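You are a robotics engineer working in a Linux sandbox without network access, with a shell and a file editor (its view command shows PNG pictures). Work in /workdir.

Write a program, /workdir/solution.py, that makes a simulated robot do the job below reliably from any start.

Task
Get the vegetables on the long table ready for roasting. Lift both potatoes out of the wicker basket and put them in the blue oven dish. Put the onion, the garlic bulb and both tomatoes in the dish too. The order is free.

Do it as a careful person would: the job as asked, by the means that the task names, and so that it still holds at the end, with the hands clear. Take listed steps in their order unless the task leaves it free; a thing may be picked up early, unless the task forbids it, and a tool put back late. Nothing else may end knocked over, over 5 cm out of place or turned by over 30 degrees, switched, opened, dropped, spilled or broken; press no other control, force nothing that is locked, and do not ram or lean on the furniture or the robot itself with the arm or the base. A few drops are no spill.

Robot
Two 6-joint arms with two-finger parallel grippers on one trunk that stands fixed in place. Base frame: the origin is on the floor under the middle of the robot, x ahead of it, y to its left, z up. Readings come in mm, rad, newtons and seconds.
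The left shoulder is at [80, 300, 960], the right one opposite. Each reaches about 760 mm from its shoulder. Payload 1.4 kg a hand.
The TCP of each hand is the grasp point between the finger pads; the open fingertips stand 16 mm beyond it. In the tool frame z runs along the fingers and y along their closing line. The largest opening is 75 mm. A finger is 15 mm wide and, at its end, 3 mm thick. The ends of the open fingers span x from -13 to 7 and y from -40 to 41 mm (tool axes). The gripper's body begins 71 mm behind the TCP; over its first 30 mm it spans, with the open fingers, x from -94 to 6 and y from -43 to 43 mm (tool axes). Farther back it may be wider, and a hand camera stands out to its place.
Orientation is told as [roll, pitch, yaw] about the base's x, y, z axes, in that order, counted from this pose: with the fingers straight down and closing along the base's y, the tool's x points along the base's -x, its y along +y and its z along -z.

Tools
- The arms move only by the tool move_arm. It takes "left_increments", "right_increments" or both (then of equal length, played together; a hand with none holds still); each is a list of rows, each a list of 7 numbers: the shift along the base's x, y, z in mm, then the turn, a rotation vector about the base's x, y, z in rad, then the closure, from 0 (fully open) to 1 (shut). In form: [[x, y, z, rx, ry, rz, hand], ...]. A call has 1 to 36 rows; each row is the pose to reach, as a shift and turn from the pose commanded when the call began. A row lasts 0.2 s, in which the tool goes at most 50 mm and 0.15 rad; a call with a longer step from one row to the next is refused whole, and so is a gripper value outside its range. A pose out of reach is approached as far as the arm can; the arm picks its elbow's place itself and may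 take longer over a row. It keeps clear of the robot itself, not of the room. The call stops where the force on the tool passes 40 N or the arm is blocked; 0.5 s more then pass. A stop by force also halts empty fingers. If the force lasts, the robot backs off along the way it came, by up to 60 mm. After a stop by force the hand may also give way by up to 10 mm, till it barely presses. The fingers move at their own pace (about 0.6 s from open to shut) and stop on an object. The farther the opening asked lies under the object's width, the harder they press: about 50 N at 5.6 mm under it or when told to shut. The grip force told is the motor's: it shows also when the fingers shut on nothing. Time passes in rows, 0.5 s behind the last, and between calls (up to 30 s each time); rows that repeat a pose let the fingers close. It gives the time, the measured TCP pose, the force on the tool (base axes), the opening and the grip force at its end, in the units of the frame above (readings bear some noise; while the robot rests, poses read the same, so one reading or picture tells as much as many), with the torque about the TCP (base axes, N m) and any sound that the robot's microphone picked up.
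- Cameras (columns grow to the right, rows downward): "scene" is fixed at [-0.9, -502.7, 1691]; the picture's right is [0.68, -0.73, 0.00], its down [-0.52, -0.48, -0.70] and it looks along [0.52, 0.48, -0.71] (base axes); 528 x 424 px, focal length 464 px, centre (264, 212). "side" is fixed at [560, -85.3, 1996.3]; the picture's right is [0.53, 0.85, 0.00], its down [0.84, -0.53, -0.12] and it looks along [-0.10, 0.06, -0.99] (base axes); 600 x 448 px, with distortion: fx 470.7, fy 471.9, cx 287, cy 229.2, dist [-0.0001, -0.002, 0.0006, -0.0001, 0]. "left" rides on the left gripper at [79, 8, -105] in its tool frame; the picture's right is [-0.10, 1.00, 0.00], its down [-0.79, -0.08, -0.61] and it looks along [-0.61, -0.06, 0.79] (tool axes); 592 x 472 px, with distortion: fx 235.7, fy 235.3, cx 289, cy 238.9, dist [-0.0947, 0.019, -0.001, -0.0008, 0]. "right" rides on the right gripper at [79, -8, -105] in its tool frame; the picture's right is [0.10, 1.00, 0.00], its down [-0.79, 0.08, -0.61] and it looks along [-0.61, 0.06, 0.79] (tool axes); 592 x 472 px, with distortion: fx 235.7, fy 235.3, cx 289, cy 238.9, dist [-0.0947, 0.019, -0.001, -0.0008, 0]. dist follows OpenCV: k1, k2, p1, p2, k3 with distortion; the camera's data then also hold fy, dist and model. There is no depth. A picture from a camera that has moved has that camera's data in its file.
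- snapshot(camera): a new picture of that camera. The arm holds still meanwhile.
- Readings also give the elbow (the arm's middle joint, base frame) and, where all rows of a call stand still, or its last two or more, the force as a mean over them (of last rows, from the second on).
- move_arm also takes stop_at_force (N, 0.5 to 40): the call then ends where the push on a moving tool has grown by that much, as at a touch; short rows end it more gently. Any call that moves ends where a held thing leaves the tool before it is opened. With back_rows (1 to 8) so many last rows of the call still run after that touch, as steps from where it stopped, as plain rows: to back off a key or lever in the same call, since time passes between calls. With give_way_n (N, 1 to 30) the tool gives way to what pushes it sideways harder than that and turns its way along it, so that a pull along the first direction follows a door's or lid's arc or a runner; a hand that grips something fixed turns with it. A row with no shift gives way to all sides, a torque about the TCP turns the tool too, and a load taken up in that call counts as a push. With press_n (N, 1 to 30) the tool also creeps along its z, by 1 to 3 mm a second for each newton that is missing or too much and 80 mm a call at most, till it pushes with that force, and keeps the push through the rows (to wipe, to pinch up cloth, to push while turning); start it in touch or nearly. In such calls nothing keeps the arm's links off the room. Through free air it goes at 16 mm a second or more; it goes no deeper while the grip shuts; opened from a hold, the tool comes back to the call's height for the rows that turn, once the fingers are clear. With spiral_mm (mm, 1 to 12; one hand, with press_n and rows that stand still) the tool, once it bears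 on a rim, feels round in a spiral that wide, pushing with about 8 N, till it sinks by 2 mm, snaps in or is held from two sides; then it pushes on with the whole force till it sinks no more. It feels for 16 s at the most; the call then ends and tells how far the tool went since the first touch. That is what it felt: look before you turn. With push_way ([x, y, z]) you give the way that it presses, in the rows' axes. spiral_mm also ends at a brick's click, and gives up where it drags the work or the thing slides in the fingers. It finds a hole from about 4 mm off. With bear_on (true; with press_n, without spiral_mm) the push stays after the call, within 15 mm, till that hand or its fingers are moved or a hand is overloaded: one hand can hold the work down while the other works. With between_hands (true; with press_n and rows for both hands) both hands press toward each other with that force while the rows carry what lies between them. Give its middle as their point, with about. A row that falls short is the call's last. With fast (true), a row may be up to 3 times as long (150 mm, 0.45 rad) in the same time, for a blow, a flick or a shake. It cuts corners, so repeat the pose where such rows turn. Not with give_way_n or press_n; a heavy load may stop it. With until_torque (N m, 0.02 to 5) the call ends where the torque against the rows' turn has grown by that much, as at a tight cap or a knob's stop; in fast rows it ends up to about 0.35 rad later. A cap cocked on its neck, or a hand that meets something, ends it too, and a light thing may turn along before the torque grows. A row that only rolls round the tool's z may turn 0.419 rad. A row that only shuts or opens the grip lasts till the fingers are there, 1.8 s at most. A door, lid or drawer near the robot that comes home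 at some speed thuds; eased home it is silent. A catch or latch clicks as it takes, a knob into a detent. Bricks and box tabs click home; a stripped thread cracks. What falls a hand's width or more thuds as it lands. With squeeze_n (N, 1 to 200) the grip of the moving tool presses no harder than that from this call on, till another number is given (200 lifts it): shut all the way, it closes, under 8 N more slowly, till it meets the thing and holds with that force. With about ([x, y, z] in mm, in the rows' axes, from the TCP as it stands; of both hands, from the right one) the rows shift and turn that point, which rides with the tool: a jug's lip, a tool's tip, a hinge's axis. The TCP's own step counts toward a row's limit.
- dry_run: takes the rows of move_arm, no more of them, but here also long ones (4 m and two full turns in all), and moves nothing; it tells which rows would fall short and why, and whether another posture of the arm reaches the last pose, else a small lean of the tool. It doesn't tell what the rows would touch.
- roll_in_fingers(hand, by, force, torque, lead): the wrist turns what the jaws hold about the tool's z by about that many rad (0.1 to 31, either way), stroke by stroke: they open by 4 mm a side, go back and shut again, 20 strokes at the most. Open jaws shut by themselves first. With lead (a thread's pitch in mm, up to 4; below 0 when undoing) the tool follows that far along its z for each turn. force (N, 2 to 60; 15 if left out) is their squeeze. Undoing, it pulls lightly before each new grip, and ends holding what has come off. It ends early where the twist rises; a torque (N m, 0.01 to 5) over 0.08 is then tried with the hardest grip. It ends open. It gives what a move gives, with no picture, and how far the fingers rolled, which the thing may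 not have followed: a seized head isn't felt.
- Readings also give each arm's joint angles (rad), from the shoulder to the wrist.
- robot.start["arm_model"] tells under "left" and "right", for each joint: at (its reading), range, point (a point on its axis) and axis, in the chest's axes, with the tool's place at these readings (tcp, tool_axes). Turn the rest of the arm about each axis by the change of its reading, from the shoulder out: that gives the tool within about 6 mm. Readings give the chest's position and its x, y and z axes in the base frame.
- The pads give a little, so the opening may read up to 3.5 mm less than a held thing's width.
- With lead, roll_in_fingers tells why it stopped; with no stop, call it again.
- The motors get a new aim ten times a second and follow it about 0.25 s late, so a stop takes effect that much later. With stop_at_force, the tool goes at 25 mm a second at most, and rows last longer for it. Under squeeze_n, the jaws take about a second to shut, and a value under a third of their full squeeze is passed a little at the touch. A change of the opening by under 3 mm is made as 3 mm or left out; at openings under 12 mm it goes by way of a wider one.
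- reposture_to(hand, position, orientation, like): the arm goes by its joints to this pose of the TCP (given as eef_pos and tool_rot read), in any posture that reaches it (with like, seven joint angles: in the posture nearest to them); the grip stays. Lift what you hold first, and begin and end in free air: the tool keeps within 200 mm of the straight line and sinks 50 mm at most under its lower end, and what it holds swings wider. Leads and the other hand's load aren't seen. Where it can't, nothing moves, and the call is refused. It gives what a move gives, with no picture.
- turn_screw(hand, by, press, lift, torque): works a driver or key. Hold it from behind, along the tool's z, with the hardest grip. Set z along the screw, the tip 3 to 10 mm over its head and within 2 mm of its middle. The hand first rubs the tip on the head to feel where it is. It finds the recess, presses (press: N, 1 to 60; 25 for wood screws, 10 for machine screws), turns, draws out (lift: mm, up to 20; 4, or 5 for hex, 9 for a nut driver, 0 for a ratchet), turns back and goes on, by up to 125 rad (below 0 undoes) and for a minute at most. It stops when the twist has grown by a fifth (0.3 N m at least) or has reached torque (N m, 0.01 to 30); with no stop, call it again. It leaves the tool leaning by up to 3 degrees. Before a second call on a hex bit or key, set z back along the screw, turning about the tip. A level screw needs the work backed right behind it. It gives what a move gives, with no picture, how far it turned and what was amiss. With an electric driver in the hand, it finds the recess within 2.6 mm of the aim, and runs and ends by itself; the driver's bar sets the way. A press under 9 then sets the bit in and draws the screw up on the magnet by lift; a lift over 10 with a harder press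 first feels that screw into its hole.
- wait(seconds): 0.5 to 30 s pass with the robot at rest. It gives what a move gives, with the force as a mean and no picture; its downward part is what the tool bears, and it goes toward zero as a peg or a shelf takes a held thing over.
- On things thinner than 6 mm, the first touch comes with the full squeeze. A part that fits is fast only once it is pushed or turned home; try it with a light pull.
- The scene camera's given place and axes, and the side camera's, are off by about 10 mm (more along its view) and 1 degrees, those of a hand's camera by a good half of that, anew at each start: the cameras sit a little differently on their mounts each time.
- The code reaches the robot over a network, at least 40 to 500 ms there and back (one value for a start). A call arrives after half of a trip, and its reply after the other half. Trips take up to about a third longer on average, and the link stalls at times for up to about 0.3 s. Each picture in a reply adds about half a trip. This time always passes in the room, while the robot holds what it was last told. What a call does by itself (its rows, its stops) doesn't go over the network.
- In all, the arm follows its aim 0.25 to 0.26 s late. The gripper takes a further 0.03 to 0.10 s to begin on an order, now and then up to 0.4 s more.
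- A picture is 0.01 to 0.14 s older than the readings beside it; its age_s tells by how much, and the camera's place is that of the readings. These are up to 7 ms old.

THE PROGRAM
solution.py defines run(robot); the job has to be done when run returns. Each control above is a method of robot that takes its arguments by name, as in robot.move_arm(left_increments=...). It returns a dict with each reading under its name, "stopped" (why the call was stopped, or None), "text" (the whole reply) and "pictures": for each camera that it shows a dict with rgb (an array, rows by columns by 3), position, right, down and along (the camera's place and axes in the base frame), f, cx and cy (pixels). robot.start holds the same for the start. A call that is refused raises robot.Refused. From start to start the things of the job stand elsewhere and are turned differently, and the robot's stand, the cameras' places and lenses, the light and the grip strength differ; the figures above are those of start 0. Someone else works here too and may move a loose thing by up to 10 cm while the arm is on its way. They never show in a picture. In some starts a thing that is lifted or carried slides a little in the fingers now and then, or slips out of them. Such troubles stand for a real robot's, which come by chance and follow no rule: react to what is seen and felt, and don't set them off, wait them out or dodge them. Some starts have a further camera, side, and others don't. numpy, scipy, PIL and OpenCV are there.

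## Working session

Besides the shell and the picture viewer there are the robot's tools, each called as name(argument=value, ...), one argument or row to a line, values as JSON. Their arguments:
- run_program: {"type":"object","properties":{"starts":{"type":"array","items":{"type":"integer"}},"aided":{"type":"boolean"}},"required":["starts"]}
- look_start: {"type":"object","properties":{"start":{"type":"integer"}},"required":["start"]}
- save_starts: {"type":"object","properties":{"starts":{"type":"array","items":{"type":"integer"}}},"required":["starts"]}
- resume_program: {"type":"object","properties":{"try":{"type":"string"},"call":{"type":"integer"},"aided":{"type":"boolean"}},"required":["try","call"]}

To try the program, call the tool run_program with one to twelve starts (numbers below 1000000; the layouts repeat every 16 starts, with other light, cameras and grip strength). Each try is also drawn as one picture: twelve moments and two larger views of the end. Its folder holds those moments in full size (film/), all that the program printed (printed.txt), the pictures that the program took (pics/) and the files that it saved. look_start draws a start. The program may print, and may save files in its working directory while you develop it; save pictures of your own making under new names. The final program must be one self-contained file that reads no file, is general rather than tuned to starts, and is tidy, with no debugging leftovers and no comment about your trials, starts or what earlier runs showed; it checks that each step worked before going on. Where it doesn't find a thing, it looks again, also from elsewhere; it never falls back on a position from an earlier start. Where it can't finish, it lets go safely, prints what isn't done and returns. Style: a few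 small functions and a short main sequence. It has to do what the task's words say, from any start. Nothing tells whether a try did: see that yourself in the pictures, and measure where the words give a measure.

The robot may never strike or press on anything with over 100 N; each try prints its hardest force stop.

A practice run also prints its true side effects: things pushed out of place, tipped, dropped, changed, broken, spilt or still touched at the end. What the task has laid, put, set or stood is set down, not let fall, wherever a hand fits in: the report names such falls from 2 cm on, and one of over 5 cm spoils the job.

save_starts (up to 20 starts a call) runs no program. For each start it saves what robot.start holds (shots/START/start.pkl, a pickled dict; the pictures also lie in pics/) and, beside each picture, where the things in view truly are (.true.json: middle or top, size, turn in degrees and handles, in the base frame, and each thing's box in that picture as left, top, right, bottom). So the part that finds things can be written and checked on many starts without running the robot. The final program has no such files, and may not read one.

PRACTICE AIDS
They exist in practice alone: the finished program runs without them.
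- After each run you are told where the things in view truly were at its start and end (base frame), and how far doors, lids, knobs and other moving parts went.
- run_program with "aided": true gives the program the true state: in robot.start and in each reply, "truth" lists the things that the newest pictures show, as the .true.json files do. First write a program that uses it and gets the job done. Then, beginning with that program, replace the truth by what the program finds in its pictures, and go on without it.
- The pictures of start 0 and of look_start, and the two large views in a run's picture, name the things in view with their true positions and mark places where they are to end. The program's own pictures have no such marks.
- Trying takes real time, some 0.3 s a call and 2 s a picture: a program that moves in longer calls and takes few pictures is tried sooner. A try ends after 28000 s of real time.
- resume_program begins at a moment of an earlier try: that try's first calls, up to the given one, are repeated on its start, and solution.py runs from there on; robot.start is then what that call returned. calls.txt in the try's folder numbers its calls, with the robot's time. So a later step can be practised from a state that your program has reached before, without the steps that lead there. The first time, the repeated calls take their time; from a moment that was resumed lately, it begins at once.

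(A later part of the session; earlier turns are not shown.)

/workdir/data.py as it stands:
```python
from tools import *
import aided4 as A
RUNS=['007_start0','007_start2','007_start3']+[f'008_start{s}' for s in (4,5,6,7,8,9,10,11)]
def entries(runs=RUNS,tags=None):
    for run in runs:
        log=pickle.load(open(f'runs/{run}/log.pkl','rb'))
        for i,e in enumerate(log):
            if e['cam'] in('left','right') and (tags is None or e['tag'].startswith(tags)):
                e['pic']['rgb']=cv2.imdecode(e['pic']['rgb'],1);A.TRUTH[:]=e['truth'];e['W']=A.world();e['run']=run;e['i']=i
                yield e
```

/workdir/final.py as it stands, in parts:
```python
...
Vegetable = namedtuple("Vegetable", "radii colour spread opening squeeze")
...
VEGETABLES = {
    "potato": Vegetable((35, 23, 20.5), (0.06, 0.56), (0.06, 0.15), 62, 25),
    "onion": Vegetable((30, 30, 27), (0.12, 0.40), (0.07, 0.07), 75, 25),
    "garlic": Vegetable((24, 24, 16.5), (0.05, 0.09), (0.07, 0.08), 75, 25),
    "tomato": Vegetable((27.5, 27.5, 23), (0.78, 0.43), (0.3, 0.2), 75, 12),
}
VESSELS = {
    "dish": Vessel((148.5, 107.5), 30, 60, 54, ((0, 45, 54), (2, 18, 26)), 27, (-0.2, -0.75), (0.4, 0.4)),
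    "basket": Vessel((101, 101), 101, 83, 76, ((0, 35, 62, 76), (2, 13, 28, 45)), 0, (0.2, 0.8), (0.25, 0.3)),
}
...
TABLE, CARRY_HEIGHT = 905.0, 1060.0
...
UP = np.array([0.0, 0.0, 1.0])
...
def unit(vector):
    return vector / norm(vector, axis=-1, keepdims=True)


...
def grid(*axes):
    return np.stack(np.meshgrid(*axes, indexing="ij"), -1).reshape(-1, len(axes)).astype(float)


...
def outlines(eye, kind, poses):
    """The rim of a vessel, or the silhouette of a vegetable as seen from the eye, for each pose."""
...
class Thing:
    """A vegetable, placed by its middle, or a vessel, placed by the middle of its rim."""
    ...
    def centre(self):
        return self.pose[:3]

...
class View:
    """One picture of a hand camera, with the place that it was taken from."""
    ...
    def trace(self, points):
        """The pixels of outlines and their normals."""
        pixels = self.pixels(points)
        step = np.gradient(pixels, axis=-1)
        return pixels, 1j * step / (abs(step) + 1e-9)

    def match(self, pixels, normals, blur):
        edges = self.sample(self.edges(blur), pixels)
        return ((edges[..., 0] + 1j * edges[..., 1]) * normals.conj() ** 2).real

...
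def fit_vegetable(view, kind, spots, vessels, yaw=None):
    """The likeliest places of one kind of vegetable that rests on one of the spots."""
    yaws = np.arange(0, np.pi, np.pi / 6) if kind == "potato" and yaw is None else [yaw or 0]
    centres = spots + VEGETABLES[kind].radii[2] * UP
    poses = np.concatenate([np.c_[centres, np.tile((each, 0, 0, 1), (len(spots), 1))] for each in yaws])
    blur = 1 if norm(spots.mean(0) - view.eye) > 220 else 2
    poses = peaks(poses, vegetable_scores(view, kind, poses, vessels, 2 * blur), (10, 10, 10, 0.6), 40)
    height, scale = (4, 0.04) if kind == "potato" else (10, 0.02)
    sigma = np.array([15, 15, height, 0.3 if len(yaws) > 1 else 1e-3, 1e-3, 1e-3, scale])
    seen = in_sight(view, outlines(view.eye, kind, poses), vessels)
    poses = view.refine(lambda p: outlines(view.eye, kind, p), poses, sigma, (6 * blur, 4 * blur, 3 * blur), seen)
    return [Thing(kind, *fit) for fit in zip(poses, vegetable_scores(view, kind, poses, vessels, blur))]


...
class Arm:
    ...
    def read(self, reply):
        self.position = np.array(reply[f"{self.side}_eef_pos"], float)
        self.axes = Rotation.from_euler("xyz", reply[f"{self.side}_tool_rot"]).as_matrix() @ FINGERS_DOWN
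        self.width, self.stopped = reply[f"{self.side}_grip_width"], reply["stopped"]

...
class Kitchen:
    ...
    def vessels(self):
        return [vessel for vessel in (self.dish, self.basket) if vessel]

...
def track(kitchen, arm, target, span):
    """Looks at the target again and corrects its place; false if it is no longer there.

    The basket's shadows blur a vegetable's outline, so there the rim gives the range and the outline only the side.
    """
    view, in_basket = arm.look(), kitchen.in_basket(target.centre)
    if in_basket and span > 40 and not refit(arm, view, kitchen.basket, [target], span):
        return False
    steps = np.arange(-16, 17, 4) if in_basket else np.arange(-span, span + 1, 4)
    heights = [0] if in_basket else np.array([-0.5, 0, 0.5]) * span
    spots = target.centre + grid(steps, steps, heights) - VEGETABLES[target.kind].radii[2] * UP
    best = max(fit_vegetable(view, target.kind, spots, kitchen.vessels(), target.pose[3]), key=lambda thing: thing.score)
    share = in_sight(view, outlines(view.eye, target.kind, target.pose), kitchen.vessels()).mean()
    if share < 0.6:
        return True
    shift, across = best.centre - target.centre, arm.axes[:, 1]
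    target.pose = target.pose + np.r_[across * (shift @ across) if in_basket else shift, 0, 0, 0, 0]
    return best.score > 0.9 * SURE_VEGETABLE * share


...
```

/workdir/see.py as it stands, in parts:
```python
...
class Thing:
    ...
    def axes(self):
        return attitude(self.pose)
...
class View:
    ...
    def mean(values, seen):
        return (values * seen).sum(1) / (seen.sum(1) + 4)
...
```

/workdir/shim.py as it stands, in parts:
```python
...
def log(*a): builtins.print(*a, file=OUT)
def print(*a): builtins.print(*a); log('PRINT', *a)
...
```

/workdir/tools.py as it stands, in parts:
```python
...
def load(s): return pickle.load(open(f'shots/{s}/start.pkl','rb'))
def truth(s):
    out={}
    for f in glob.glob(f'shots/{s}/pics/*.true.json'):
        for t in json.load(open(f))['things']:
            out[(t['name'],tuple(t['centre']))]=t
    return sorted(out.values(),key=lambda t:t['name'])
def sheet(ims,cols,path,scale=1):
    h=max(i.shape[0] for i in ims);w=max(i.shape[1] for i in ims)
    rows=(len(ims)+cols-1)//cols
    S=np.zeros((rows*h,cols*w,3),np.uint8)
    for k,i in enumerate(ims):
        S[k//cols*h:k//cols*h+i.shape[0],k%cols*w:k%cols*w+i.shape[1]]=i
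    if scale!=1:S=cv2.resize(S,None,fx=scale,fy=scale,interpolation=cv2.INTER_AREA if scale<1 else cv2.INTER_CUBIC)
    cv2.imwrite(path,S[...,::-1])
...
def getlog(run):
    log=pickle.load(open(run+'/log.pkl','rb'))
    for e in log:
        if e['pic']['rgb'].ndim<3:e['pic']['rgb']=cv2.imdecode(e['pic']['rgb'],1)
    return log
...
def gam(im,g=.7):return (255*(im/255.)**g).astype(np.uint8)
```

View /workdir/v/a.png

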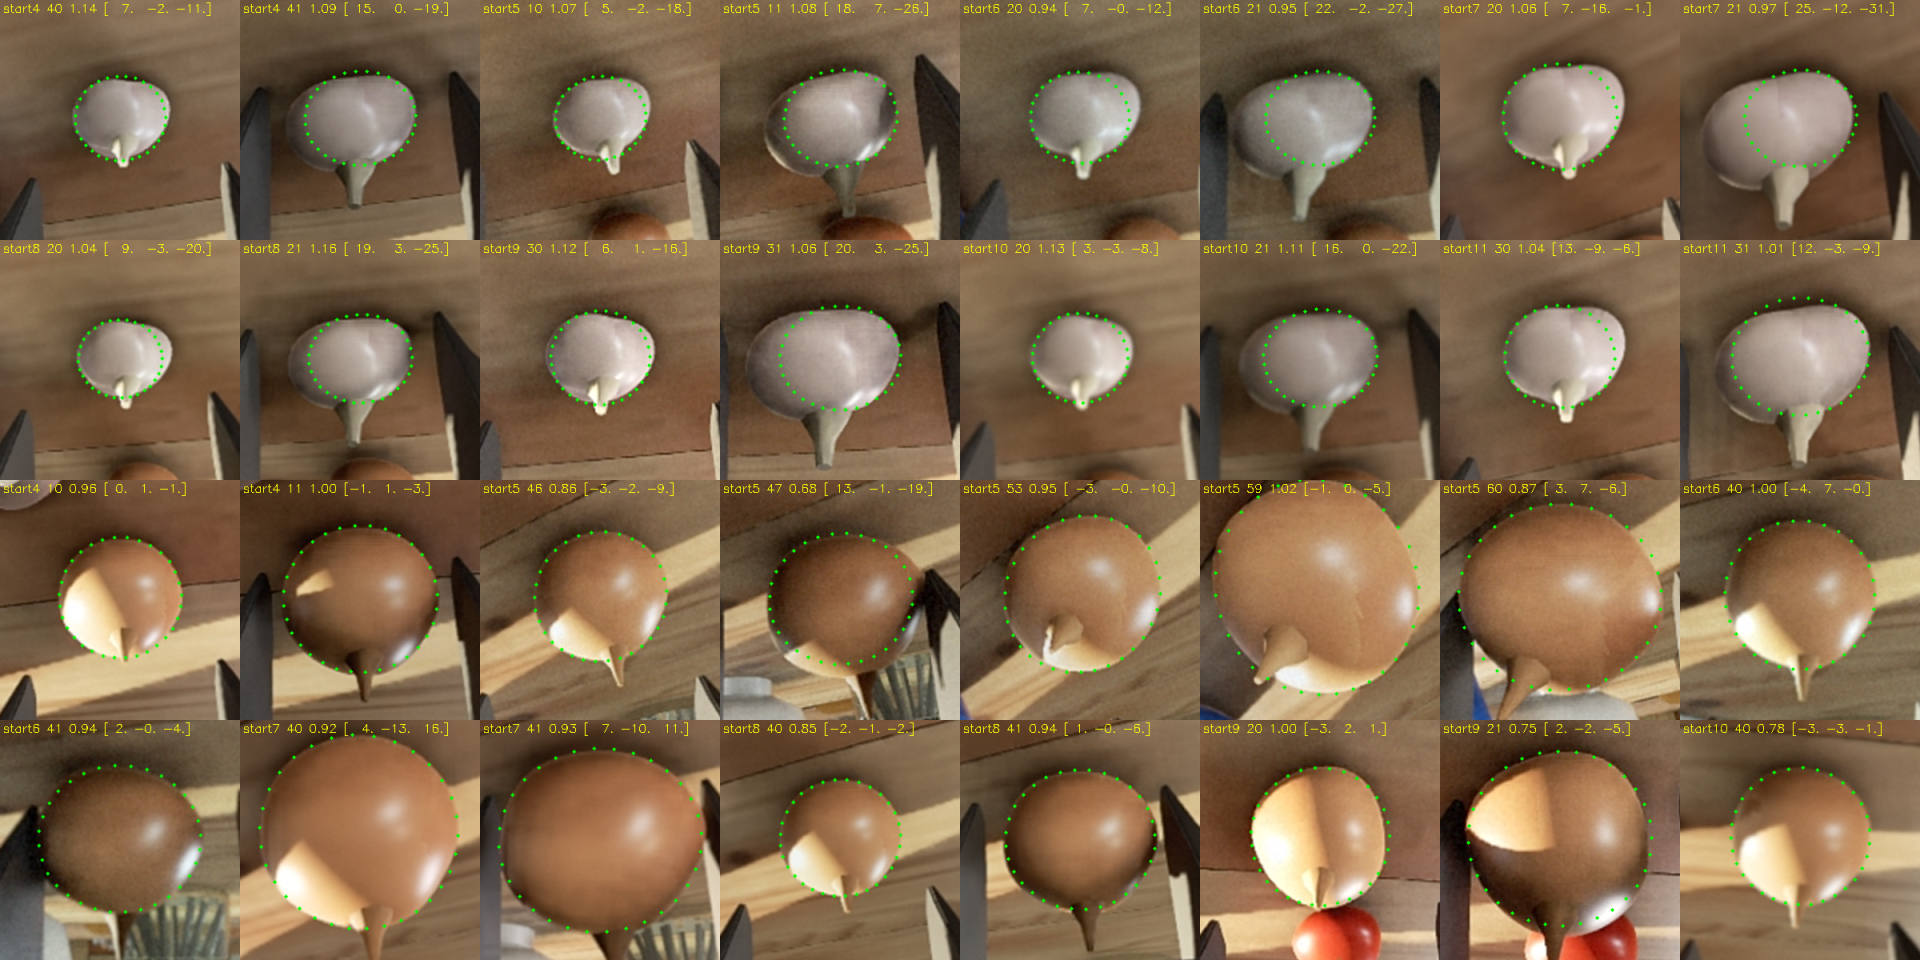

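```bash
cd /workdir && grep -h -A12 '"name": ".*garlic' shots/0/pics/000_side.true.json | tr -d ' \n' | cut -c1-400; echo; python - <<'E'
from tools import *
for s in (0,1,5,9,14):
    print([(t['name'][:14],t['size'],t['yaw']) for t in truth(s) if any(k in t['name'] for k in ('garlic','onion','tomato','potato'))])
E
cat > t30.py <<'E'
from data import *
import final as F,time,sys
from final import *
from scipy.optimize import minimize
np.set_printoptions(precision=2,suppress=True,linewidth=200)
kind=sys.argv[1];D=[]
for e in entries([r for r in RUNS if r[-1] not in '57' and not r.endswith('11')],tags=('pick1 '+kind,'pick2 '+kind)):
    v=View(e['pic'],e['axes']@e['mount']);t=min([t for t in e['W'] if t.kind==kind],key=lambda t:norm((t.centre-e['pos'])[:2]));D.append((v,t,e['tag']))
def f(p,show=False):
    VEGETABLES[kind]=VEGETABLES[kind]._replace(radii=tuple(p[:3]));sc=[]
    for v,t,tag in D:
        P=grid(np.arange(-10,11,1.)+t.centre[0],np.arange(-10,11,1.)+t.centre[1],[905+p[2]],[p[3]/20],[0],[0],[1])
        s=v.match(*v.trace(outlines(v.eye,kind,P)),3).mean(1);sc.append(s.max())
    return -np.mean(sc)
r0=VEGETABLES[kind].radii
print(len(D),f(np.r_[r0,0]))
for y in (0,20,40):
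    x0=np.r_[np.multiply(r0,(1.05,.9,.95)),y];r=minimize(f,x0,method='Nelder-Mead',options=dict(maxfev=120,initial_simplex=np.r_[[x0],x0+np.diag([2,2,2,6])]));print(r.x[:3],np.degrees(r.x[3]/20),r.fun)
E
export OMP_NUM_THREADS=1; python t30.py garlic & python t30.py tomato > /tmp/t.txt; wait; cat /tmp/t.txt
```

```text
{"time_s":0.0,"things":[{"name":"potato","centre":[608.0,-349.0,933.0],"size":[75.0,50.0,44.0],"yaw":176.0,"tilt":2,"foot_top_z":[910.0,956.0],"box":[180,355,209,387]},{"name":"ovendish","centre":[590.0,-80.0,935.0],"size":[350.0,220.0,60.0],"yaw":-90.0,"tilt":0,"foot_top_z":[905.0,965.0],"handles":[[590.0,87.0,961.0],[590.0,-247.0,961.0]],"box":[214,223,374,373]},{"name":"potato","centre":[611.0,

[('garlic bulb', [49.0, 49.0, 40.0], 180.0), ('onion', [60.0, 61.0, 54.0], 180.0), ('potato', [75.0, 50.0, 44.0], 176.0), ('potato', [76.0, 50.0, 44.0], 177.0), ('tomato', [55.0, 54.0, 46.0], -2.0), ('tomato', [55.0, 55.0, 46.0], -56.0)]
[('garlic bulb', [49.0, 49.0, 40.0], 180.0), ('onion', [60.0, 61.0, 54.0], 180.0), ('potato', [75.0, 50.0, 44.0], 176.0), ('potato', [76.0, 50.0, 44.0], 177.0), ('tomato', [55.0, 54.0, 46.0], -173.0), ('tomato', [55.0, 55.0, 46.0], 124.0)]
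[('garlic bulb', [49.0, 49.0, 40.0], 180.0), ('onion', [60.0, 61.0, 54.0], 180.0), ('potato', [75.0, 50.0, 44.0], 176.0), ('potato', [76.0, 50.0, 44.0], 177.0), ('tomato', [55.0, 54.0, 46.0], 123.0), ('tomato', [55.0, 55.0, 46.0], 99.0)]
[('garlic bulb', [49.0, 49.0, 40.0], 180.0), ('onion', [60.0, 61.0, 54.0], -12.0), ('potato', [75.0, 50.0, 44.0], 176.0), ('potato', [76.0, 50.0, 44.0], 177.0), ('tomato', [55.0, 54.0, 46.0], -180.0), ('tomato', [55.0, 55.0, 46.0], 18.0)]
[('garlic bulb', [49.0, 49.0, 40.0], 180.0), ('onion', [60.0, 61.0, 54.0], 180.0), ('potato', [75.0, 50.0, 44.0], 176.0), ('potato', [76.0, 50.0, 44.0], 177.0), ('tomato', [55.0, 54.0, 46.0], -136.0), ('tomato', [55.0, 55.0, 46.0], 70.0)]
16 -0.7450805322781413
[21.07 26.06 14.96] 9.098724107612627 -0.9423217040139715
[26.3  23.45 10.25] 102.34649465605423 -0.9384889059867008
[26.02 21.02 15.05] 99.30488704422784 -0.9422429416406783
32 -0.7065929747576247
[30.36 27.91 18.86] 5.252076807510967 -0.7507606908208615
[28.2  30.27 17.73] 82.71678928438594 -0.748869774071722
[28.15 30.86 18.1 ] 94.12094650639175 -0.7517461193567339
```

```bash
cd /workdir && python - <<'E'
s=open('final.py').read()
s=s.replace('Vegetable((24, 24, 16.5),','Vegetable((26, 21, 15),').replace('Vegetable((27.5, 27.5, 23),','Vegetable((28, 28, 21),')
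s=s.replace('''    yaws = np.arange(0, np.pi, np.pi / 6) if kind == "potato" and yaw is None else [yaw or 0]
    centres = spots + VEGETABLES[kind].radii[2] * UP
''','''    long, wide, high = VEGETABLES[kind].radii
    yaws = np.arange(0, np.pi, np.pi / 6) if long > wide and yaw is None else [yaw or 0]
    centres = spots + high * UP
''')
s=s.replace('''    best = max(fit_vegetable(view, target.kind, spots, kitchen.vessels(), target.pose[3]), key=lambda thing: thing.score)
''','''    fits = fit_vegetable(view, target.kind, spots, kitchen.vessels(), target.pose[3] if in_basket else None)
    best = max(fits, key=lambda thing: thing.score - (norm(thing.centre - target.centre) / span) ** 2 / 20)
''')
open('final.py','w').write(s)
E
OMP_NUM_THREADS=1 python t27.py; cat final.py shim.py > solution.py
```

```text
('pick0', 'garlic') 8 score [1.15 1.19 1.2  1.22] mean [ 1.35 -2.24 -5.58  1.    0.43 12.74] sd [5.61 7.32 9.5 ] max [ 9.59 13.71 22.61 27.33]
('pick0', 'onion') 10 score [0.81 0.83 0.84 0.91] mean [-6.22 -2.39 -2.44  1.    0.15 20.53] sd [11.98  5.71 20.32] max [29.6  11.56 34.22 45.61]
('pick0', 'potato') 17 score [0.62 0.65 0.66 0.74] mean [ 2.4  -2.27  9.2   1.    0.35 11.64] sd [3.59 3.14 6.94] max [ 7.6   7.91 24.26 24.78]
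('pick0', 'tomato') 17 score [0.65 0.83 0.85 0.9 ] mean [ 2.91 -0.04 -3.1   1.    0.16 16.93] sd [12.74  9.06 13.34] max [44.79 20.2  29.95 54.16]
('pick1', 'garlic') 8 score [1.29 1.33 1.35 1.36] mean [ 1.02 -1.73 -3.87  1.    0.23  6.16] sd [1.69 4.92 5.59] max [ 4.57 12.61 12.17 17.31]
('pick1', 'onion') 10 score [0.53 0.78 0.85 0.94] mean [-1.1  -1.61 -0.83  1.    0.13 13.19] sd [2.8  4.94 9.45] max [ 5.66 12.89 17.74 36.78]
('pick1', 'potato') 17 score [0.46 0.61 0.62 0.76] mean [ 2.59 -2.05  9.44  1.    0.1   3.14] sd [3.53 3.62 7.09] max [ 7.73 12.11 23.89  9.73]
('pick1', 'tomato') 17 score [0.78 0.83 0.83 0.93] mean [ 3.71  0.76 -1.76  1.    0.13 10.76] sd [4.62 3.9  6.78] max [16.03  7.56 13.44 33.83]
('pick2', 'garlic') 8 score [1.06 1.1  1.13 1.18] mean [ 3.22 -2.55 -6.47  1.    0.17  6.88] sd [3.33 3.73 1.76] max [11.23 11.38  9.09 14.38]
('pick2', 'onion') 9 score [0.69 0.72 0.72 0.91] mean [ 3.39 -1.56 -3.1   1.    0.12  8.77] sd [3.78 4.42 8.06] max [10.94 10.74 18.39 16.78]
('pick2', 'tomato') 16 score [0.78 0.81 0.81 0.88] mean [ 6.74  0.32 -6.51  1.    0.12  8.15] sd [3.75 2.68 5.83] max [14.78  5.97 18.27 16.65]
```

```bash
cd /workdir && python - <<'E'
s=open('final.py').read()
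s=s.replace('''    shift, across = best.centre - target.centre, arm.axes[:, 1]
    target.pose = target.pose + np.r_[across * (shift @ across) if in_basket else shift, 0, 0, 0, 0]
''','''    shift, across, sight = best.centre - target.centre, arm.axes[:, 1], unit(target.centre - view.eye)
    shift = across * (shift @ across) if in_basket else shift - 0.4 * sight * (shift @ sight)
    target.pose = np.r_[target.centre + shift, best.pose[3:]]
''').replace('''    The basket's shadows blur a vegetable's outline, so there the rim gives the range and the outline only the side.
''','''    An outline tells the bearing better than the range. Among the basket's shadows it tells only the side,
    and the rim gives the rest.
''')
open('final.py','w').write(s)
E
OMP_NUM_THREADS=1 python t27.py; cat final.py shim.py > solution.py
```

```text
('pick0', 'garlic') 8 score [1.15 1.19 1.2  1.22] mean [ 0.2  -2.08 -3.56  1.    0.55 11.17] sd [6.4  7.35 7.69] max [12.68 13.85 17.28 24.38]
('pick0', 'onion') 10 score [0.81 0.83 0.84 0.91] mean [-5.86 -2.31 -2.81  1.    0.18 19.73] sd [13.71  5.72 18.3 ] max [31.53 12.68 32.03 45.16]
('pick0', 'potato') 17 score [0.62 0.65 0.66 0.74] mean [ 2.4  -2.27  9.2   1.    0.47 11.64] sd [3.59 3.14 6.94] max [ 7.6   7.91 24.26 24.78]
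('pick0', 'tomato') 17 score [0.65 0.83 0.85 0.9 ] mean [ 1.93 -0.16 -1.68  1.    0.2  15.42] sd [12.69  9.09 12.07] max [42.88 20.46 32.13 53.84]
('pick1', 'garlic') 8 score [1.29 1.33 1.35 1.37] mean [ 0.66 -1.72 -3.31  1.    0.25  5.45] sd [2.03 4.95 5.01] max [ 4.98 12.71 10.64 16.38]
('pick1', 'onion') 10 score [0.54 0.78 0.84 0.94] mean [-0.74 -1.68 -1.19  1.    0.15 12.59] sd [2.86 4.93 9.38] max [ 4.38 13.21 17.99 36.89]
('pick1', 'potato') 17 score [0.46 0.61 0.62 0.76] mean [ 2.59 -2.05  9.44  1.    0.13  3.14] sd [3.53 3.62 7.09] max [ 7.73 12.11 23.89  9.73]
('pick1', 'tomato') 17 score [0.79 0.83 0.83 0.94] mean [ 3.56  0.61 -1.18  1.    0.17  9.72] sd [5.54 4.   5.42] max [22.09  7.62 10.93 30.23]
('pick2', 'garlic') 8 score [1.06 1.1  1.13 1.18] mean [ 1.96 -2.19 -5.2   1.    0.2   5.25] sd [2.37 3.53 0.96] max [ 7.76 10.55  6.47  9.57]
('pick2', 'onion') 9 score [0.69 0.69 0.72 0.91] mean [ 1.65 -1.96 -2.8   1.    0.14  6.99] sd [3.54 4.51 7.85] max [ 6.58 10.34 16.41 13.45]
('pick2', 'tomato') 16 score [0.81 0.81 0.82 0.89] mean [ 4.95 -0.16 -4.7   1.    0.14  6.58] sd [3.8  2.97 4.88] max [13.46  6.96 13.49 11.81]
```

run_program(
  starts=[12,7],
  aided=true,
)

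```text
start 12: the program ran to its end; ended at 755 s after 373 calls; force stops 0; side effects: none; picture: runs/010_start12/film.png
truly, at the start (base frame, mm): potato middle [558.0, -299.0, 933.0], turned 176.0 degrees; oven dish middle [540.0, -30.0, 935.0], turned -90.0 degrees; potato middle [561.0, -362.0, 934.0], turned 177.0 degrees; onion middle [600.0, 220.0, 932.0], turned 180.0 degrees; garlic bulb middle [480.0, 220.0, 925.0], turned 180.0 degrees; tomato middle [600.0, 330.0, 928.0], turned -180.0 degrees; tomato middle [494.0, 401.0, 928.0], turned 138.0 degrees; fruit basket middle [560.0, -330.0, 948.0], turned 180.0 degrees
truly, at the end (base frame, mm): potato middle [493.0, -100.0, 933.0], turned 167.0 degrees; oven dish middle [540.0, -30.0, 935.0], turned -90.0 degrees; potato middle [502.0, 43.0, 936.0], turned -147.0 degrees; onion middle [579.0, -80.0, 938.0], turned 137.0 degrees; garlic bulb middle [561.0, 52.0, 931.0], turned 130.0 degrees; tomato middle [497.0, -40.0, 934.0], turned 154.0 degrees; tomato middle [563.0, -12.0, 934.0], turned 67.0 degrees; fruit basket middle [558.0, -330.0, 948.0], turned 180.0 degrees
The garlic did not get into the dish; looking again.
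The garlic did not get into the dish; looking again.
The garlic did not get into the dish; looking again.
The potato did not get into the dish; looking again.
The garlic did not get into the dish; looking again.
The potato did not get into the dish; looking again.
The potato did not get into the dish; looking again.
The potato did not get into the dish; looking again.
The potato did not get into the dish; looking again.
The potato did not get into the dish; looking again.
The potato did not get into the dish; looking again.
All six vegetables are in the dish.

start 7: the program ran to its end; ended at 724 s after 324 calls; force stops 1, the hardest at 40 N; side effects: none; picture: runs/010_start7/film.png
truly, at the start (base frame, mm): potato middle [558.0, -349.0, 933.0], turned 176.0 degrees; oven dish middle [540.0, -80.0, 935.0], turned -90.0 degrees; potato middle [561.0, -412.0, 934.0], turned 177.0 degrees; onion middle [600.0, 170.0, 932.0], turned 180.0 degrees; garlic bulb middle [480.0, 170.0, 925.0], turned 180.0 degrees; tomato middle [600.0, 280.0, 928.0], turned -180.0 degrees; tomato middle [493.0, 331.0, 928.0], turned -63.0 degrees; fruit basket middle [560.0, -380.0, 948.0], turned 180.0 degrees
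truly, at the end (base frame, mm): potato middle [560.0, -78.0, 933.0], turned -168.0 degrees; oven dish middle [540.0, -80.0, 935.0], turned -90.0 degrees; potato middle [600.0, -157.0, 933.0], turned -179.0 degrees; onion middle [559.0, 12.0, 938.0], turned 127.0 degrees; garlic bulb middle [506.0, 3.0, 931.0], turned -162.0 degrees; tomato middle [476.0, -71.0, 934.0], turned 167.0 degrees; tomato middle [512.0, -155.0, 933.0], turned -94.0 degrees; fruit basket middle [561.0, -381.0, 948.0], turned -179.0 degrees; kiwi middle [787.0, -169.0, 1025.0], turned -43.0 degrees; apple middle [772.0, -117.0, 1007.0], turned -73.0 degrees
The garlic did not get into the dish; looking again.
The garlic did not get into the dish; looking again.
The garlic did not get into the dish; looking again.
The potato did not get into the dish; looking again.
The potato did not get into the dish; looking again.
The potato did not get into the dish; looking again.
The potato did not get into the dish; looking again.
All six vegetables are in the dish.
```

```bash
cd /workdir && grep -v -E 'glide|grip |look #|find_vessel' runs/010_start12/log.txt | cut -c1-230 | head -120
```

```text
SURVEY [520 430] 1 {'potato': 2, 'onion': 1, 'garlic': 1, 'tomato': 2}
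   fit_vegetable potato [525. 597. 925.] 0.56 | potato [398. 427. 906.] 0.48 | potato [451. 549. 905.] 0.47 (3.6s)
   fit_vegetable onion [493. 401. 906.] 0.72 | onion [511. 263. 934.] 0.46 | onion [538. 604. 909.] 0.46 (0.5s)
   fit_vegetable garlic [491. 391. 918.] 0.69 | garlic [364. 562. 946.] 0.61 | garlic [578. 329. 940.] 0.59 (3.6s)
   fit_vegetable tomato [489. 398. 924.] 0.92 | tomato [602. 330. 905.] 0.79 | tomato [361. 568. 946.] 0.44 (0.5s)
   find_vegetables tomato [489.5 397.7 924.2] s0.92 err [-4.5 -3.3 -3.8] | tomato [602.  329.6 905. ] s0.79 err [  2.   -0.4 -23. ] | garlic [364.4 561.5 946.1] s0.61 err [-115.6  341.5   21.1] | potato [525.3 596.8 924.8] s0.56 e
PICK tomato [489.5 397.7 924.2] s0.92 err [-4.5 -3.3 -3.8] lean 5
   fit_vegetable tomato [491. 399. 922.] 0.78 | tomato [527. 346. 895.] 0.41 | tomato [466. 396. 945.] 0.33 (0.2s)
   track True tomato [490.5 398.5 923. ] s0.92 err [-3.5 -2.5 -5. ] in tool [ 47.1  -0.  146.7] (0.2s)
   fit_vegetable tomato [500. 396. 910.] 0.83 | tomato [516. 360. 909.] 0.39 | tomato [472. 380. 937.] 0.25 (0.2s)
   track True tomato [496.4 395.8 915.5] s0.92 err [  2.4  -5.2 -12.5] in tool [ 4.4 -4.6 77.2] (0.2s)
   fit_vegetable tomato [494. 397. 925.] 0.77 | tomato [519. 358. 906.] 0.41 | tomato [525. 424. 927.] 0.31 (0.2s)
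   track True tomato [496.5 397.5 922.4] s0.92 err [ 2.5 -3.5 -5.6] in tool [ 3.8  0.3 58.4] (0.2s)
   fit_vegetable tomato [503. 395. 913.] 0.77 (0.2s)
   track True tomato [499.9 394.5 916.2] s0.92 err [  5.9  -6.5 -11.8] in tool [-6.4 -3.9  9.4] (0.2s)
   fit_vegetable tomato [504. 394. 912.] 0.76 (0.1s)
   track True tomato [502.2 394.2 913.7] s0.92 err [  8.2  -6.8 -14.3] in tool [-7.8 -3.2  7.6] (0.1s)
   fit_vegetable tomato [499. 394. 920.] 0.75 | tomato [525. 368. 923.] 0.19 (0.1s)
   track True tomato [501.2 394.7 918.2] s0.92 err [ 7.2 -6.3 -9.8] in tool [-6.2 -1.7  2.9] (0.1s)
   pick [-6.2 -0.   2.9] (1.2s)
   refit True dish [536.  -26.6 955.6] s0.00 err [-4.   3.4 -9.4] (1.4s)
   choose_spot [ 45.   -0.1 -54. ] cost 43 lean 40 (0.8s)
   DOWN tomato true z above rest 5 vs planned in dish [-19.    9.1] in tool [ -3.9  -4.9 -12.4]
   place True (2.3s)
   refit True dish [537.  -34.1 956.2] s0.00 err [-3.  -4.1 -8.8] (1.0s)
   fit_vegetable tomato [563. -15. 926.] 0.99 | tomato [518.  73. 927.] 0.46 | tomato [595.  71. 927.] 0.34 (0.1s)
   find_vegetables tomato [563.4 -14.6 925.7] s0.99 err [-0.6 -2.6 -8.3] (0.1s)
SURVEY [520 430] 1 {'potato': 2, 'onion': 1, 'garlic': 1, 'tomato': 1}
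   fit_vegetable potato [525. 597. 925.] 0.55 | potato [510. 523. 925.] 0.47 | potato [397. 426. 905.] 0.47 (3.6s)
   fit_vegetable onion [511. 263. 934.] 0.48 | onion [606. 329. 900.] 0.45 | onion [525. 574. 955.] 0.44 (0.4s)
   fit_vegetable garlic [586. 329. 927.] 0.62 | garlic [362. 582. 939.] 0.56 | garlic [326. 489. 916.] 0.55 (3.0s)
   fit_vegetable tomato [602. 330. 905.] 0.84 | tomato [573. 327. 932.] 0.42 | tomato [361. 564. 950.] 0.39 (0.4s)
   find_vegetables tomato [602.2 330.4 905. ] s0.84 err [  2.2   0.4 -23. ] | garlic [362.1 581.9 939.1] s0.56 err [-117.9  361.9   14.1] | potato [525.4 596.8 924.8] s0.55 err [-32.6 895.8  -8.2] (7.4s)
PICK tomato [602.2 330.4 905. ] s0.84 err [  2.2   0.4 -23. ] lean 23
   fit_vegetable tomato [602. 330. 920.] 0.83 | tomato [630. 324. 886.] 0.59 | tomato [577. 282. 925.] 0.29 (0.2s)
   track True tomato [604.6 329.8 916.3] s0.84 err [  4.6  -0.2 -11.7] in tool [ 39.8  -0.9 134.5] (0.2s)
   fit_vegetable tomato [605. 328. 922.] 0.81 | tomato [575. 324. 933.] 0.43 | tomato [632. 313. 920.] 0.32 (0.2s)
   track True tomato [605.8 328.  920.8] s0.84 err [ 5.8 -2.  -7.2] in tool [25.5 -3.8 58.9] (0.2s)
   fit_vegetable tomato [610. 327. 919.] 0.90 (0.1s)
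   track True tomato [608.7 326.7 920.3] s0.84 err [ 8.7 -3.3 -7.7] in tool [-6.6 -2.   4. ] (0.2s)
   pick [-6.6 -0.   4. ] (0.6s)
   refit True dish [536.1 -26.3 953.2] s0.00 err [ -3.9   3.7 -11.8] (1.3s)
   choose_spot [-30.1 -14.8 -54. ] cost 12 lean 28 (0.9s)
   DOWN tomato true z above rest 2 vs planned in dish [-13.9   4.8] in tool [-4.  -3.6 -7. ]
   place True (2.3s)
   refit True dish [536.8 -33.2 955.6] s0.00 err [-3.2 -3.2 -9.4] (1.6s)
   fit_vegetable tomato [500. -42. 920.] 1.06 | tomato [563. -14. 925.] 0.95 | tomato [518.  75. 925.] 0.45 (0.1s)
   find_vegetables tomato [499.8 -42.3 919.7] s1.06 err [  2.8  -2.3 -14.3] | tomato [563.1 -14.1 925.3] s0.95 err [-0.9 -2.1 -8.7] (0.1s)
SURVEY [520 430] 1 {'potato': 2, 'onion': 1, 'garlic': 1}
   fit_vegetable potato [525. 596. 925.] 0.55 | potato [397. 426. 905.] 0.49 | potato [516. 542. 945.] 0.45 (4.1s)
   fit_vegetable onion [520. 251. 913.] 0.50 | onion [524. 309. 907.] 0.49 | onion [525. 337. 905.] 0.45 (0.5s)
   fit_vegetable garlic [360. 617. 940.] 0.58 | garlic [335. 584. 941.] 0.58 | garlic [522. 552. 899.] 0.55 (3.2s)
   find_vegetables garlic [359.8 617.3 939.9] s0.58 err [-120.2  397.3   14.9] | potato [525.5 595.8 924.6] s0.55 err [-32.5 894.8  -8.4] (7.9s)
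PICK garlic [359.8 617.3 939.9] s0.58 err [-120.2  397.3   14.9] lean 5
   fit_vegetable garlic [328. 595. 934.] 0.45 | garlic [333. 650. 914.] 0.42 | garlic [306. 648. 921.] 0.24 (0.6s)
   track False garlic [330.7 597.2 928.7] s0.58 err [-149.3  377.2    3.7] in tool [ 90.7  10.1 140.2] (0.6s)
   pick None (0.6s)
PRINT The garlic did not get into the dish; looking again.
SURVEY [520 430] 1 {'potato': 2, 'onion': 1, 'garlic': 1}
   fit_vegetable potato [528. 594. 925.] 0.57 | potato [403. 420. 905.] 0.47 | potato [540. 480. 925.] 0.46 (3.7s)
   fit_vegetable onion [524. 308. 907.] 0.49 | onion [529. 577. 946.] 0.47 | onion [522. 264. 910.] 0.46 (0.5s)
   fit_vegetable garlic [367. 587. 920.] 0.58 | garlic [524. 551. 898.] 0.55 | garlic [336. 585. 941.] 0.53 (3.1s)
   find_vegetables garlic [366.7 586.6 919.8] s0.58 err [-113.3  366.6   -5.2] | potato [527.6 593.5 924.8] s0.57 err [-30.4 892.5  -8.2] (7.3s)
PICK garlic [366.7 586.6 919.8] s0.58 err [-113.3  366.6   -5.2] lean 5
   fit_vegetable garlic [333. 580. 920.] 0.42 | garlic [335. 608. 917.] 0.41 | garlic [335. 639. 895.] 0.37 (0.5s)
   track False garlic [335.7 581.5 915. ] s0.58 err [-144.3  361.5  -10. ] in tool [ 69.6  20.  145.1] (0.5s)
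   pick None (0.5s)
PRINT The garlic did not get into the dish; looking again.
SURVEY [520 430] 1 {'potato': 2, 'onion': 1, 'garlic': 1}
   fit_vegetable potato [527. 594. 925.] 0.56 | potato [547. 489. 906.] 0.48 | potato [354. 372. 904.] 0.46 (3.7s)
   fit_vegetable onion [525. 325. 906.] 0.49 | onion [518. 519. 928.] 0.46 | onion [522. 264. 910.] 0.45 (0.5s)
   fit_vegetable garlic [366. 585. 921.] 0.59 | garlic [336. 582. 944.] 0.57 | garlic [523. 549. 899.] 0.56 (3.4s)
   find_vegetables garlic [366.1 585.2 921. ] s0.59 err [-113.9  365.2   -4. ] | potato [527.3 594.1 924.8] s0.56 err [-30.7 893.1  -8.2] (7.6s)
PICK garlic [366.1 585.2 921. ] s0.59 err [-113.9  365.2   -4. ] lean 5
   fit_vegetable garlic [333. 579. 922.] 0.47 | garlic [334. 606. 919.] 0.43 | garlic [332. 550. 925.] 0.33 (0.6s)
   track True garlic [335.1 580.5 916.8] s0.59 err [-144.9  360.5   -8.2] in tool [ 67.7  20.3 144.2] (0.6s)
   fit_vegetable garlic [319. 574. 927.] 0.39 | garlic [344. 573. 916.] 0.34 | garlic [316. 609. 904.] 0.32 (0.3s)
   track False garlic [321.4 575.7 921.1] s0.59 err [-158.6  355.7   -3.9] in tool [14.9  7.8 68. ] (0.3s)
   pick None (0.9s)
PRINT The garlic did not get into the dish; looking again.
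SURVEY [520 430] 1 {'potato': 2, 'onion': 1, 'garlic': 1}
   fit_vegetable potato [535. 602. 905.] 0.55 | potato [547. 489. 906.] 0.46 | potato [521. 522. 926.] 0.46 (3.8s)
   fit_vegetable onion [524. 308. 907.] 0.49 | onion [528. 576. 946.] 0.46 | onion [522. 263. 910.] 0.46 (0.6s)
   fit_vegetable garlic [366. 587. 920.] 0.59 | garlic [336. 585. 941.] 0.55 | garlic [523. 549. 899.] 0.53 (3.5s)
   find_vegetables garlic [365.9 586.8 919.6] s0.59 err [-114.1  366.8   -5.4] | potato [534.5 602.4 905.3] s0.55 err [-23.5 901.4 -27.7] (7.9s)
PICK potato [534.5 602.4 905.3] s0.55 err [-23.5 901.4 -27.7] lean 33
   fit_vegetable potato [537. 596. 927.] 0.48 | potato [543. 557. 883.] 0.47 | potato [544. 632. 882.] 0.42 (0.4s)
   track True potato [540.2 609.6 907.2] s0.55 err [-17.8 908.6 -25.8] in tool [ 41.4  26.9 143.6] (0.4s)
   fit_vegetable potato [542. 613. 908.] 0.52 | potato [568. 597. 895.] 0.41 | potato [541. 586. 895.] 0.33 (0.2s)
   track True potato [541.6 612.4 908.5] s0.55 err [-16.4 911.4 -24.5] in tool [31.1 17.3 57.2] (0.2s)
   fit_vegetable potato [538. 613. 907.] 0.44 | potato [567. 606. 897.] 0.30 | potato [534. 641. 898.] 0.16 (0.2s)
   track False potato [537.9 612.5 906.8] s0.55 err [-20.1 911.5 -26.2] in tool [ 4.8  6.7 18.9] (0.2s)
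   pick None (0.9s)
PRINT The potato did not get into the dish; looking again.
SURVEY [520 430] 1 {'potato': 2, 'onion': 1, 'garlic': 1}
   fit_vegetable potato [526. 596. 925.] 0.55 | potato [521. 478. 926.] 0.48 | potato [400. 423. 905.] 0.45 (3.6s)
   fit_vegetable onion [524. 309. 907.] 0.49 | onion [525. 337. 906.] 0.47 | onion [512. 262. 933.] 0.46 (0.5s)
   fit_vegetable garlic [367. 561. 946.] 0.61 | garlic [365. 617. 943.] 0.57 | garlic [522. 551. 900.] 0.55 (3.4s)
   find_vegetables garlic [367.5 561.2 945.8] s0.61 err [-112.5  341.2   20.8] | potato [525.9 596.3 924.9] s0.55 err [-32.1 895.3  -8.1] (7.5s)
PICK garlic [367.5 561.2 945.8] s0.61 err [-112.5  341.2   20.8] lean 5
   fit_vegetable garlic [324. 558. 945.] 0.42 | garlic [331. 593. 926.] 0.39 | garlic [335. 532. 947.] 0.31 (0.6s)
   track False garlic [327.2 560.  938.6] s0.61 err [-152.8  340.    13.6] in tool [ 82.1  28.  140.2] (0.6s)
   pick None (0.6s)
PRINT The garlic did not get into the dish; looking again.
SURVEY [520 430] 1 {'potato': 2, 'onion': 1, 'garlic': 1}
   fit_vegetable potato [527. 594. 925.] 0.56 | potato [548. 488. 906.] 0.48 | potato [355. 372. 904.] 0.46 (3.4s)
   fit_vegetable onion [523. 300. 909.] 0.48 | onion [529. 577. 944.] 0.46 | onion [521. 261. 911.] 0.45 (0.5s)
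   fit_vegetable garlic [367. 587. 920.] 0.59 | garlic [335. 583. 944.] 0.57 | garlic [524. 550. 898.] 0.55 (3.7s)
   find_vegetables garlic [366.5 586.5 919.7] s0.59 err [-113.5  366.5   -5.3] | potato [527.4 593.9 924.8] s0.56 err [-30.6 892.9  -8.2] (7.6s)
PICK potato [527.4 593.9 924.8] s0.56 err [-30.6 892.9  -8.2] lean 33
   fit_vegetable potato [534. 599. 923.] 0.50 | potato [540. 625. 901.] 0.40 | potato [532. 560. 925.] 0.40 (0.5s)
   track True potato [533.8 597.5 924.5] s0.56 err [-24.2 896.5  -8.5] in tool [ 51.1  22.3 136.1] (0.5s)
   fit_vegetable potato [539. 611. 910.] 0.58 | potato [536. 569. 912.] 0.41 | potato [561. 584. 908.] 0.35 (0.3s)
   track True potato [537.3 604.9 915. ] s0.56 err [-20.7 903.9 -18. ] in tool [35.2  8.5 70.6] (0.3s)
   fit_vegetable potato [541. 620. 903.] 0.57 | potato [536. 576. 914.] 0.40 | potato [567. 595. 899.] 0.39 (0.3s)
   track True potato [539.8 613.7 907.5] s0.56 err [-18.2 912.7 -25.5] in tool [32.8  8.  63.9] (0.3s)
   fit_vegetable potato [541. 615. 907.] 0.54 | potato [570. 604. 893.] 0.38 | potato [539. 581. 907.] 0.32 (0.3s)
   track True potato [540.8 614.2 907. ] s0.56 err [-17.2 913.2 -26. ] in tool [31.3  8.8 50.4] (0.3s)
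   fit_vegetable potato [544. 632. 894.] 0.49 | potato [551. 605. 897.] 0.31 | potato [524. 607. 907.] 0.15 (0.2s)
   track True potato [542.6 624.4 897.6] s0.56 err [-15.4 923.4 -35.4] in tool [ 2.2  1.3 30.3] (0.2s)
```

```bash
cd /workdir && cat > dev.py <<'E'
from tools import *
import final as F
from final import *
np.set_printoptions(precision=2,suppress=True,linewidth=200)
def true(e,kind=None):
    out=[]
    for t in e['truth']:
        for k in list(VEGETABLES)+list(VESSELS):
            if k in t['name'] and kind in(None,k):
                c=np.array(t['centre'],float)
                if k in VESSELS:c[2]=TABLE+VESSELS[k].height
                out.append(Thing(k,np.r_[c,np.radians(t['yaw']),0,0,1]))
    return out
def logs(pattern,tags=None):
    for run in sorted(glob.glob('runs/'+pattern)):
        if not os.path.exists(run+'/log.pkl'):continue
        for i,e in enumerate(pickle.load(open(run+'/log.pkl','rb'))):
            if e['cam'] in('left','right') and (tags is None or e['tag'].startswith(tags)):
                e['pic']['rgb']=cv2.imdecode(e['pic']['rgb'],1);e['run']=run[5:];e['i']=i;e['view']=View(e['pic'],e['axes']@e['mount']);yield e
def label(im,s,y=15):cv2.putText(im,s,(4,y),0,.55,(0,0,0),3);cv2.putText(im,s,(4,y),0,.55,(255,255,0),1);return im
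def pics(pattern,idx,cols=4,scale=.8,path='v/a.png'):
    sheet([label(gam(e['pic']['rgb'],.8),'%s #%d %s'%(e['run'],e['i'],e['tag'])) for e in logs(pattern) if e['i'] in idx],cols,path,scale)
E
python - <<'E'
from dev import *
seen=set();ims=[]
for e in logs('010*'):
    key=(e['run'],e['tag'].split()[0],e['cam'],tuple(np.round(e['args'][1][:2],-2)) if e['tag']=='survey' else 0)
    if key in seen or e['tag'].startswith(('track','locate','down')) or not e['tag']:continue
    seen.add(key);ims.append(label(gam(e['pic']['rgb'],.8),'%s #%d %s %s'%(e['run'],e['i'],e['tag'],key[3] and list(map(int,key[3])))))
sheet(ims,4,'v/a.png',.8)
E
```

```text
Traceback (most recent call last):
  File "<stdin>", line 4, in <module>
IndexError: list index out of range
```

View /workdir/v/a.png

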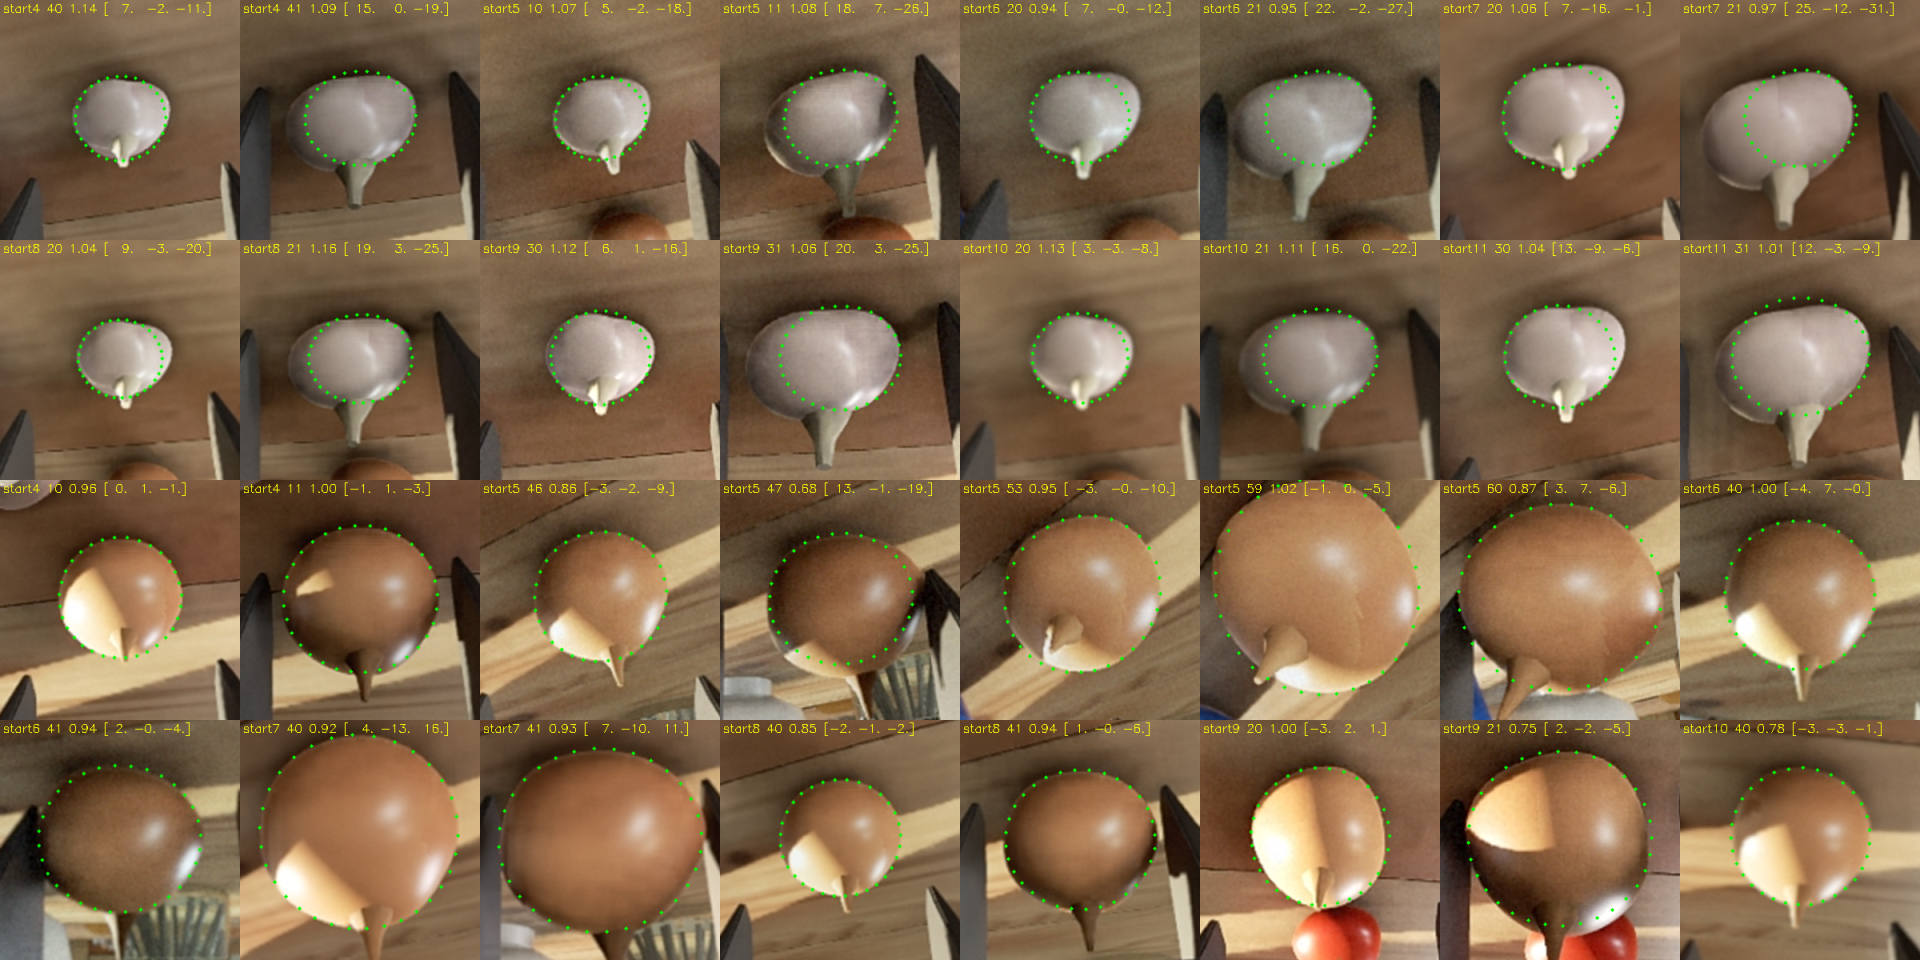

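```bash
cd /workdir && python - <<'E'
from dev import *
seen=set();ims=[]
for e in logs('010*',('survey','dish','place')):
    key=(e['run'],e['tag'].split()[0],e['cam'],tuple(np.round(e['args'][1][:2],-2)) if e['tag']=='survey' else 0)
    if key in seen:continue
    seen.add(key);ims.append(label(gam(e['pic']['rgb'],.8),'%s #%d %s %s'%(e['run'],e['i'],e['tag'],key[3] and list(map(int,key[3])))))
sheet(ims,4,'v/a.png',.8)
E
```

```text
(no output)
```

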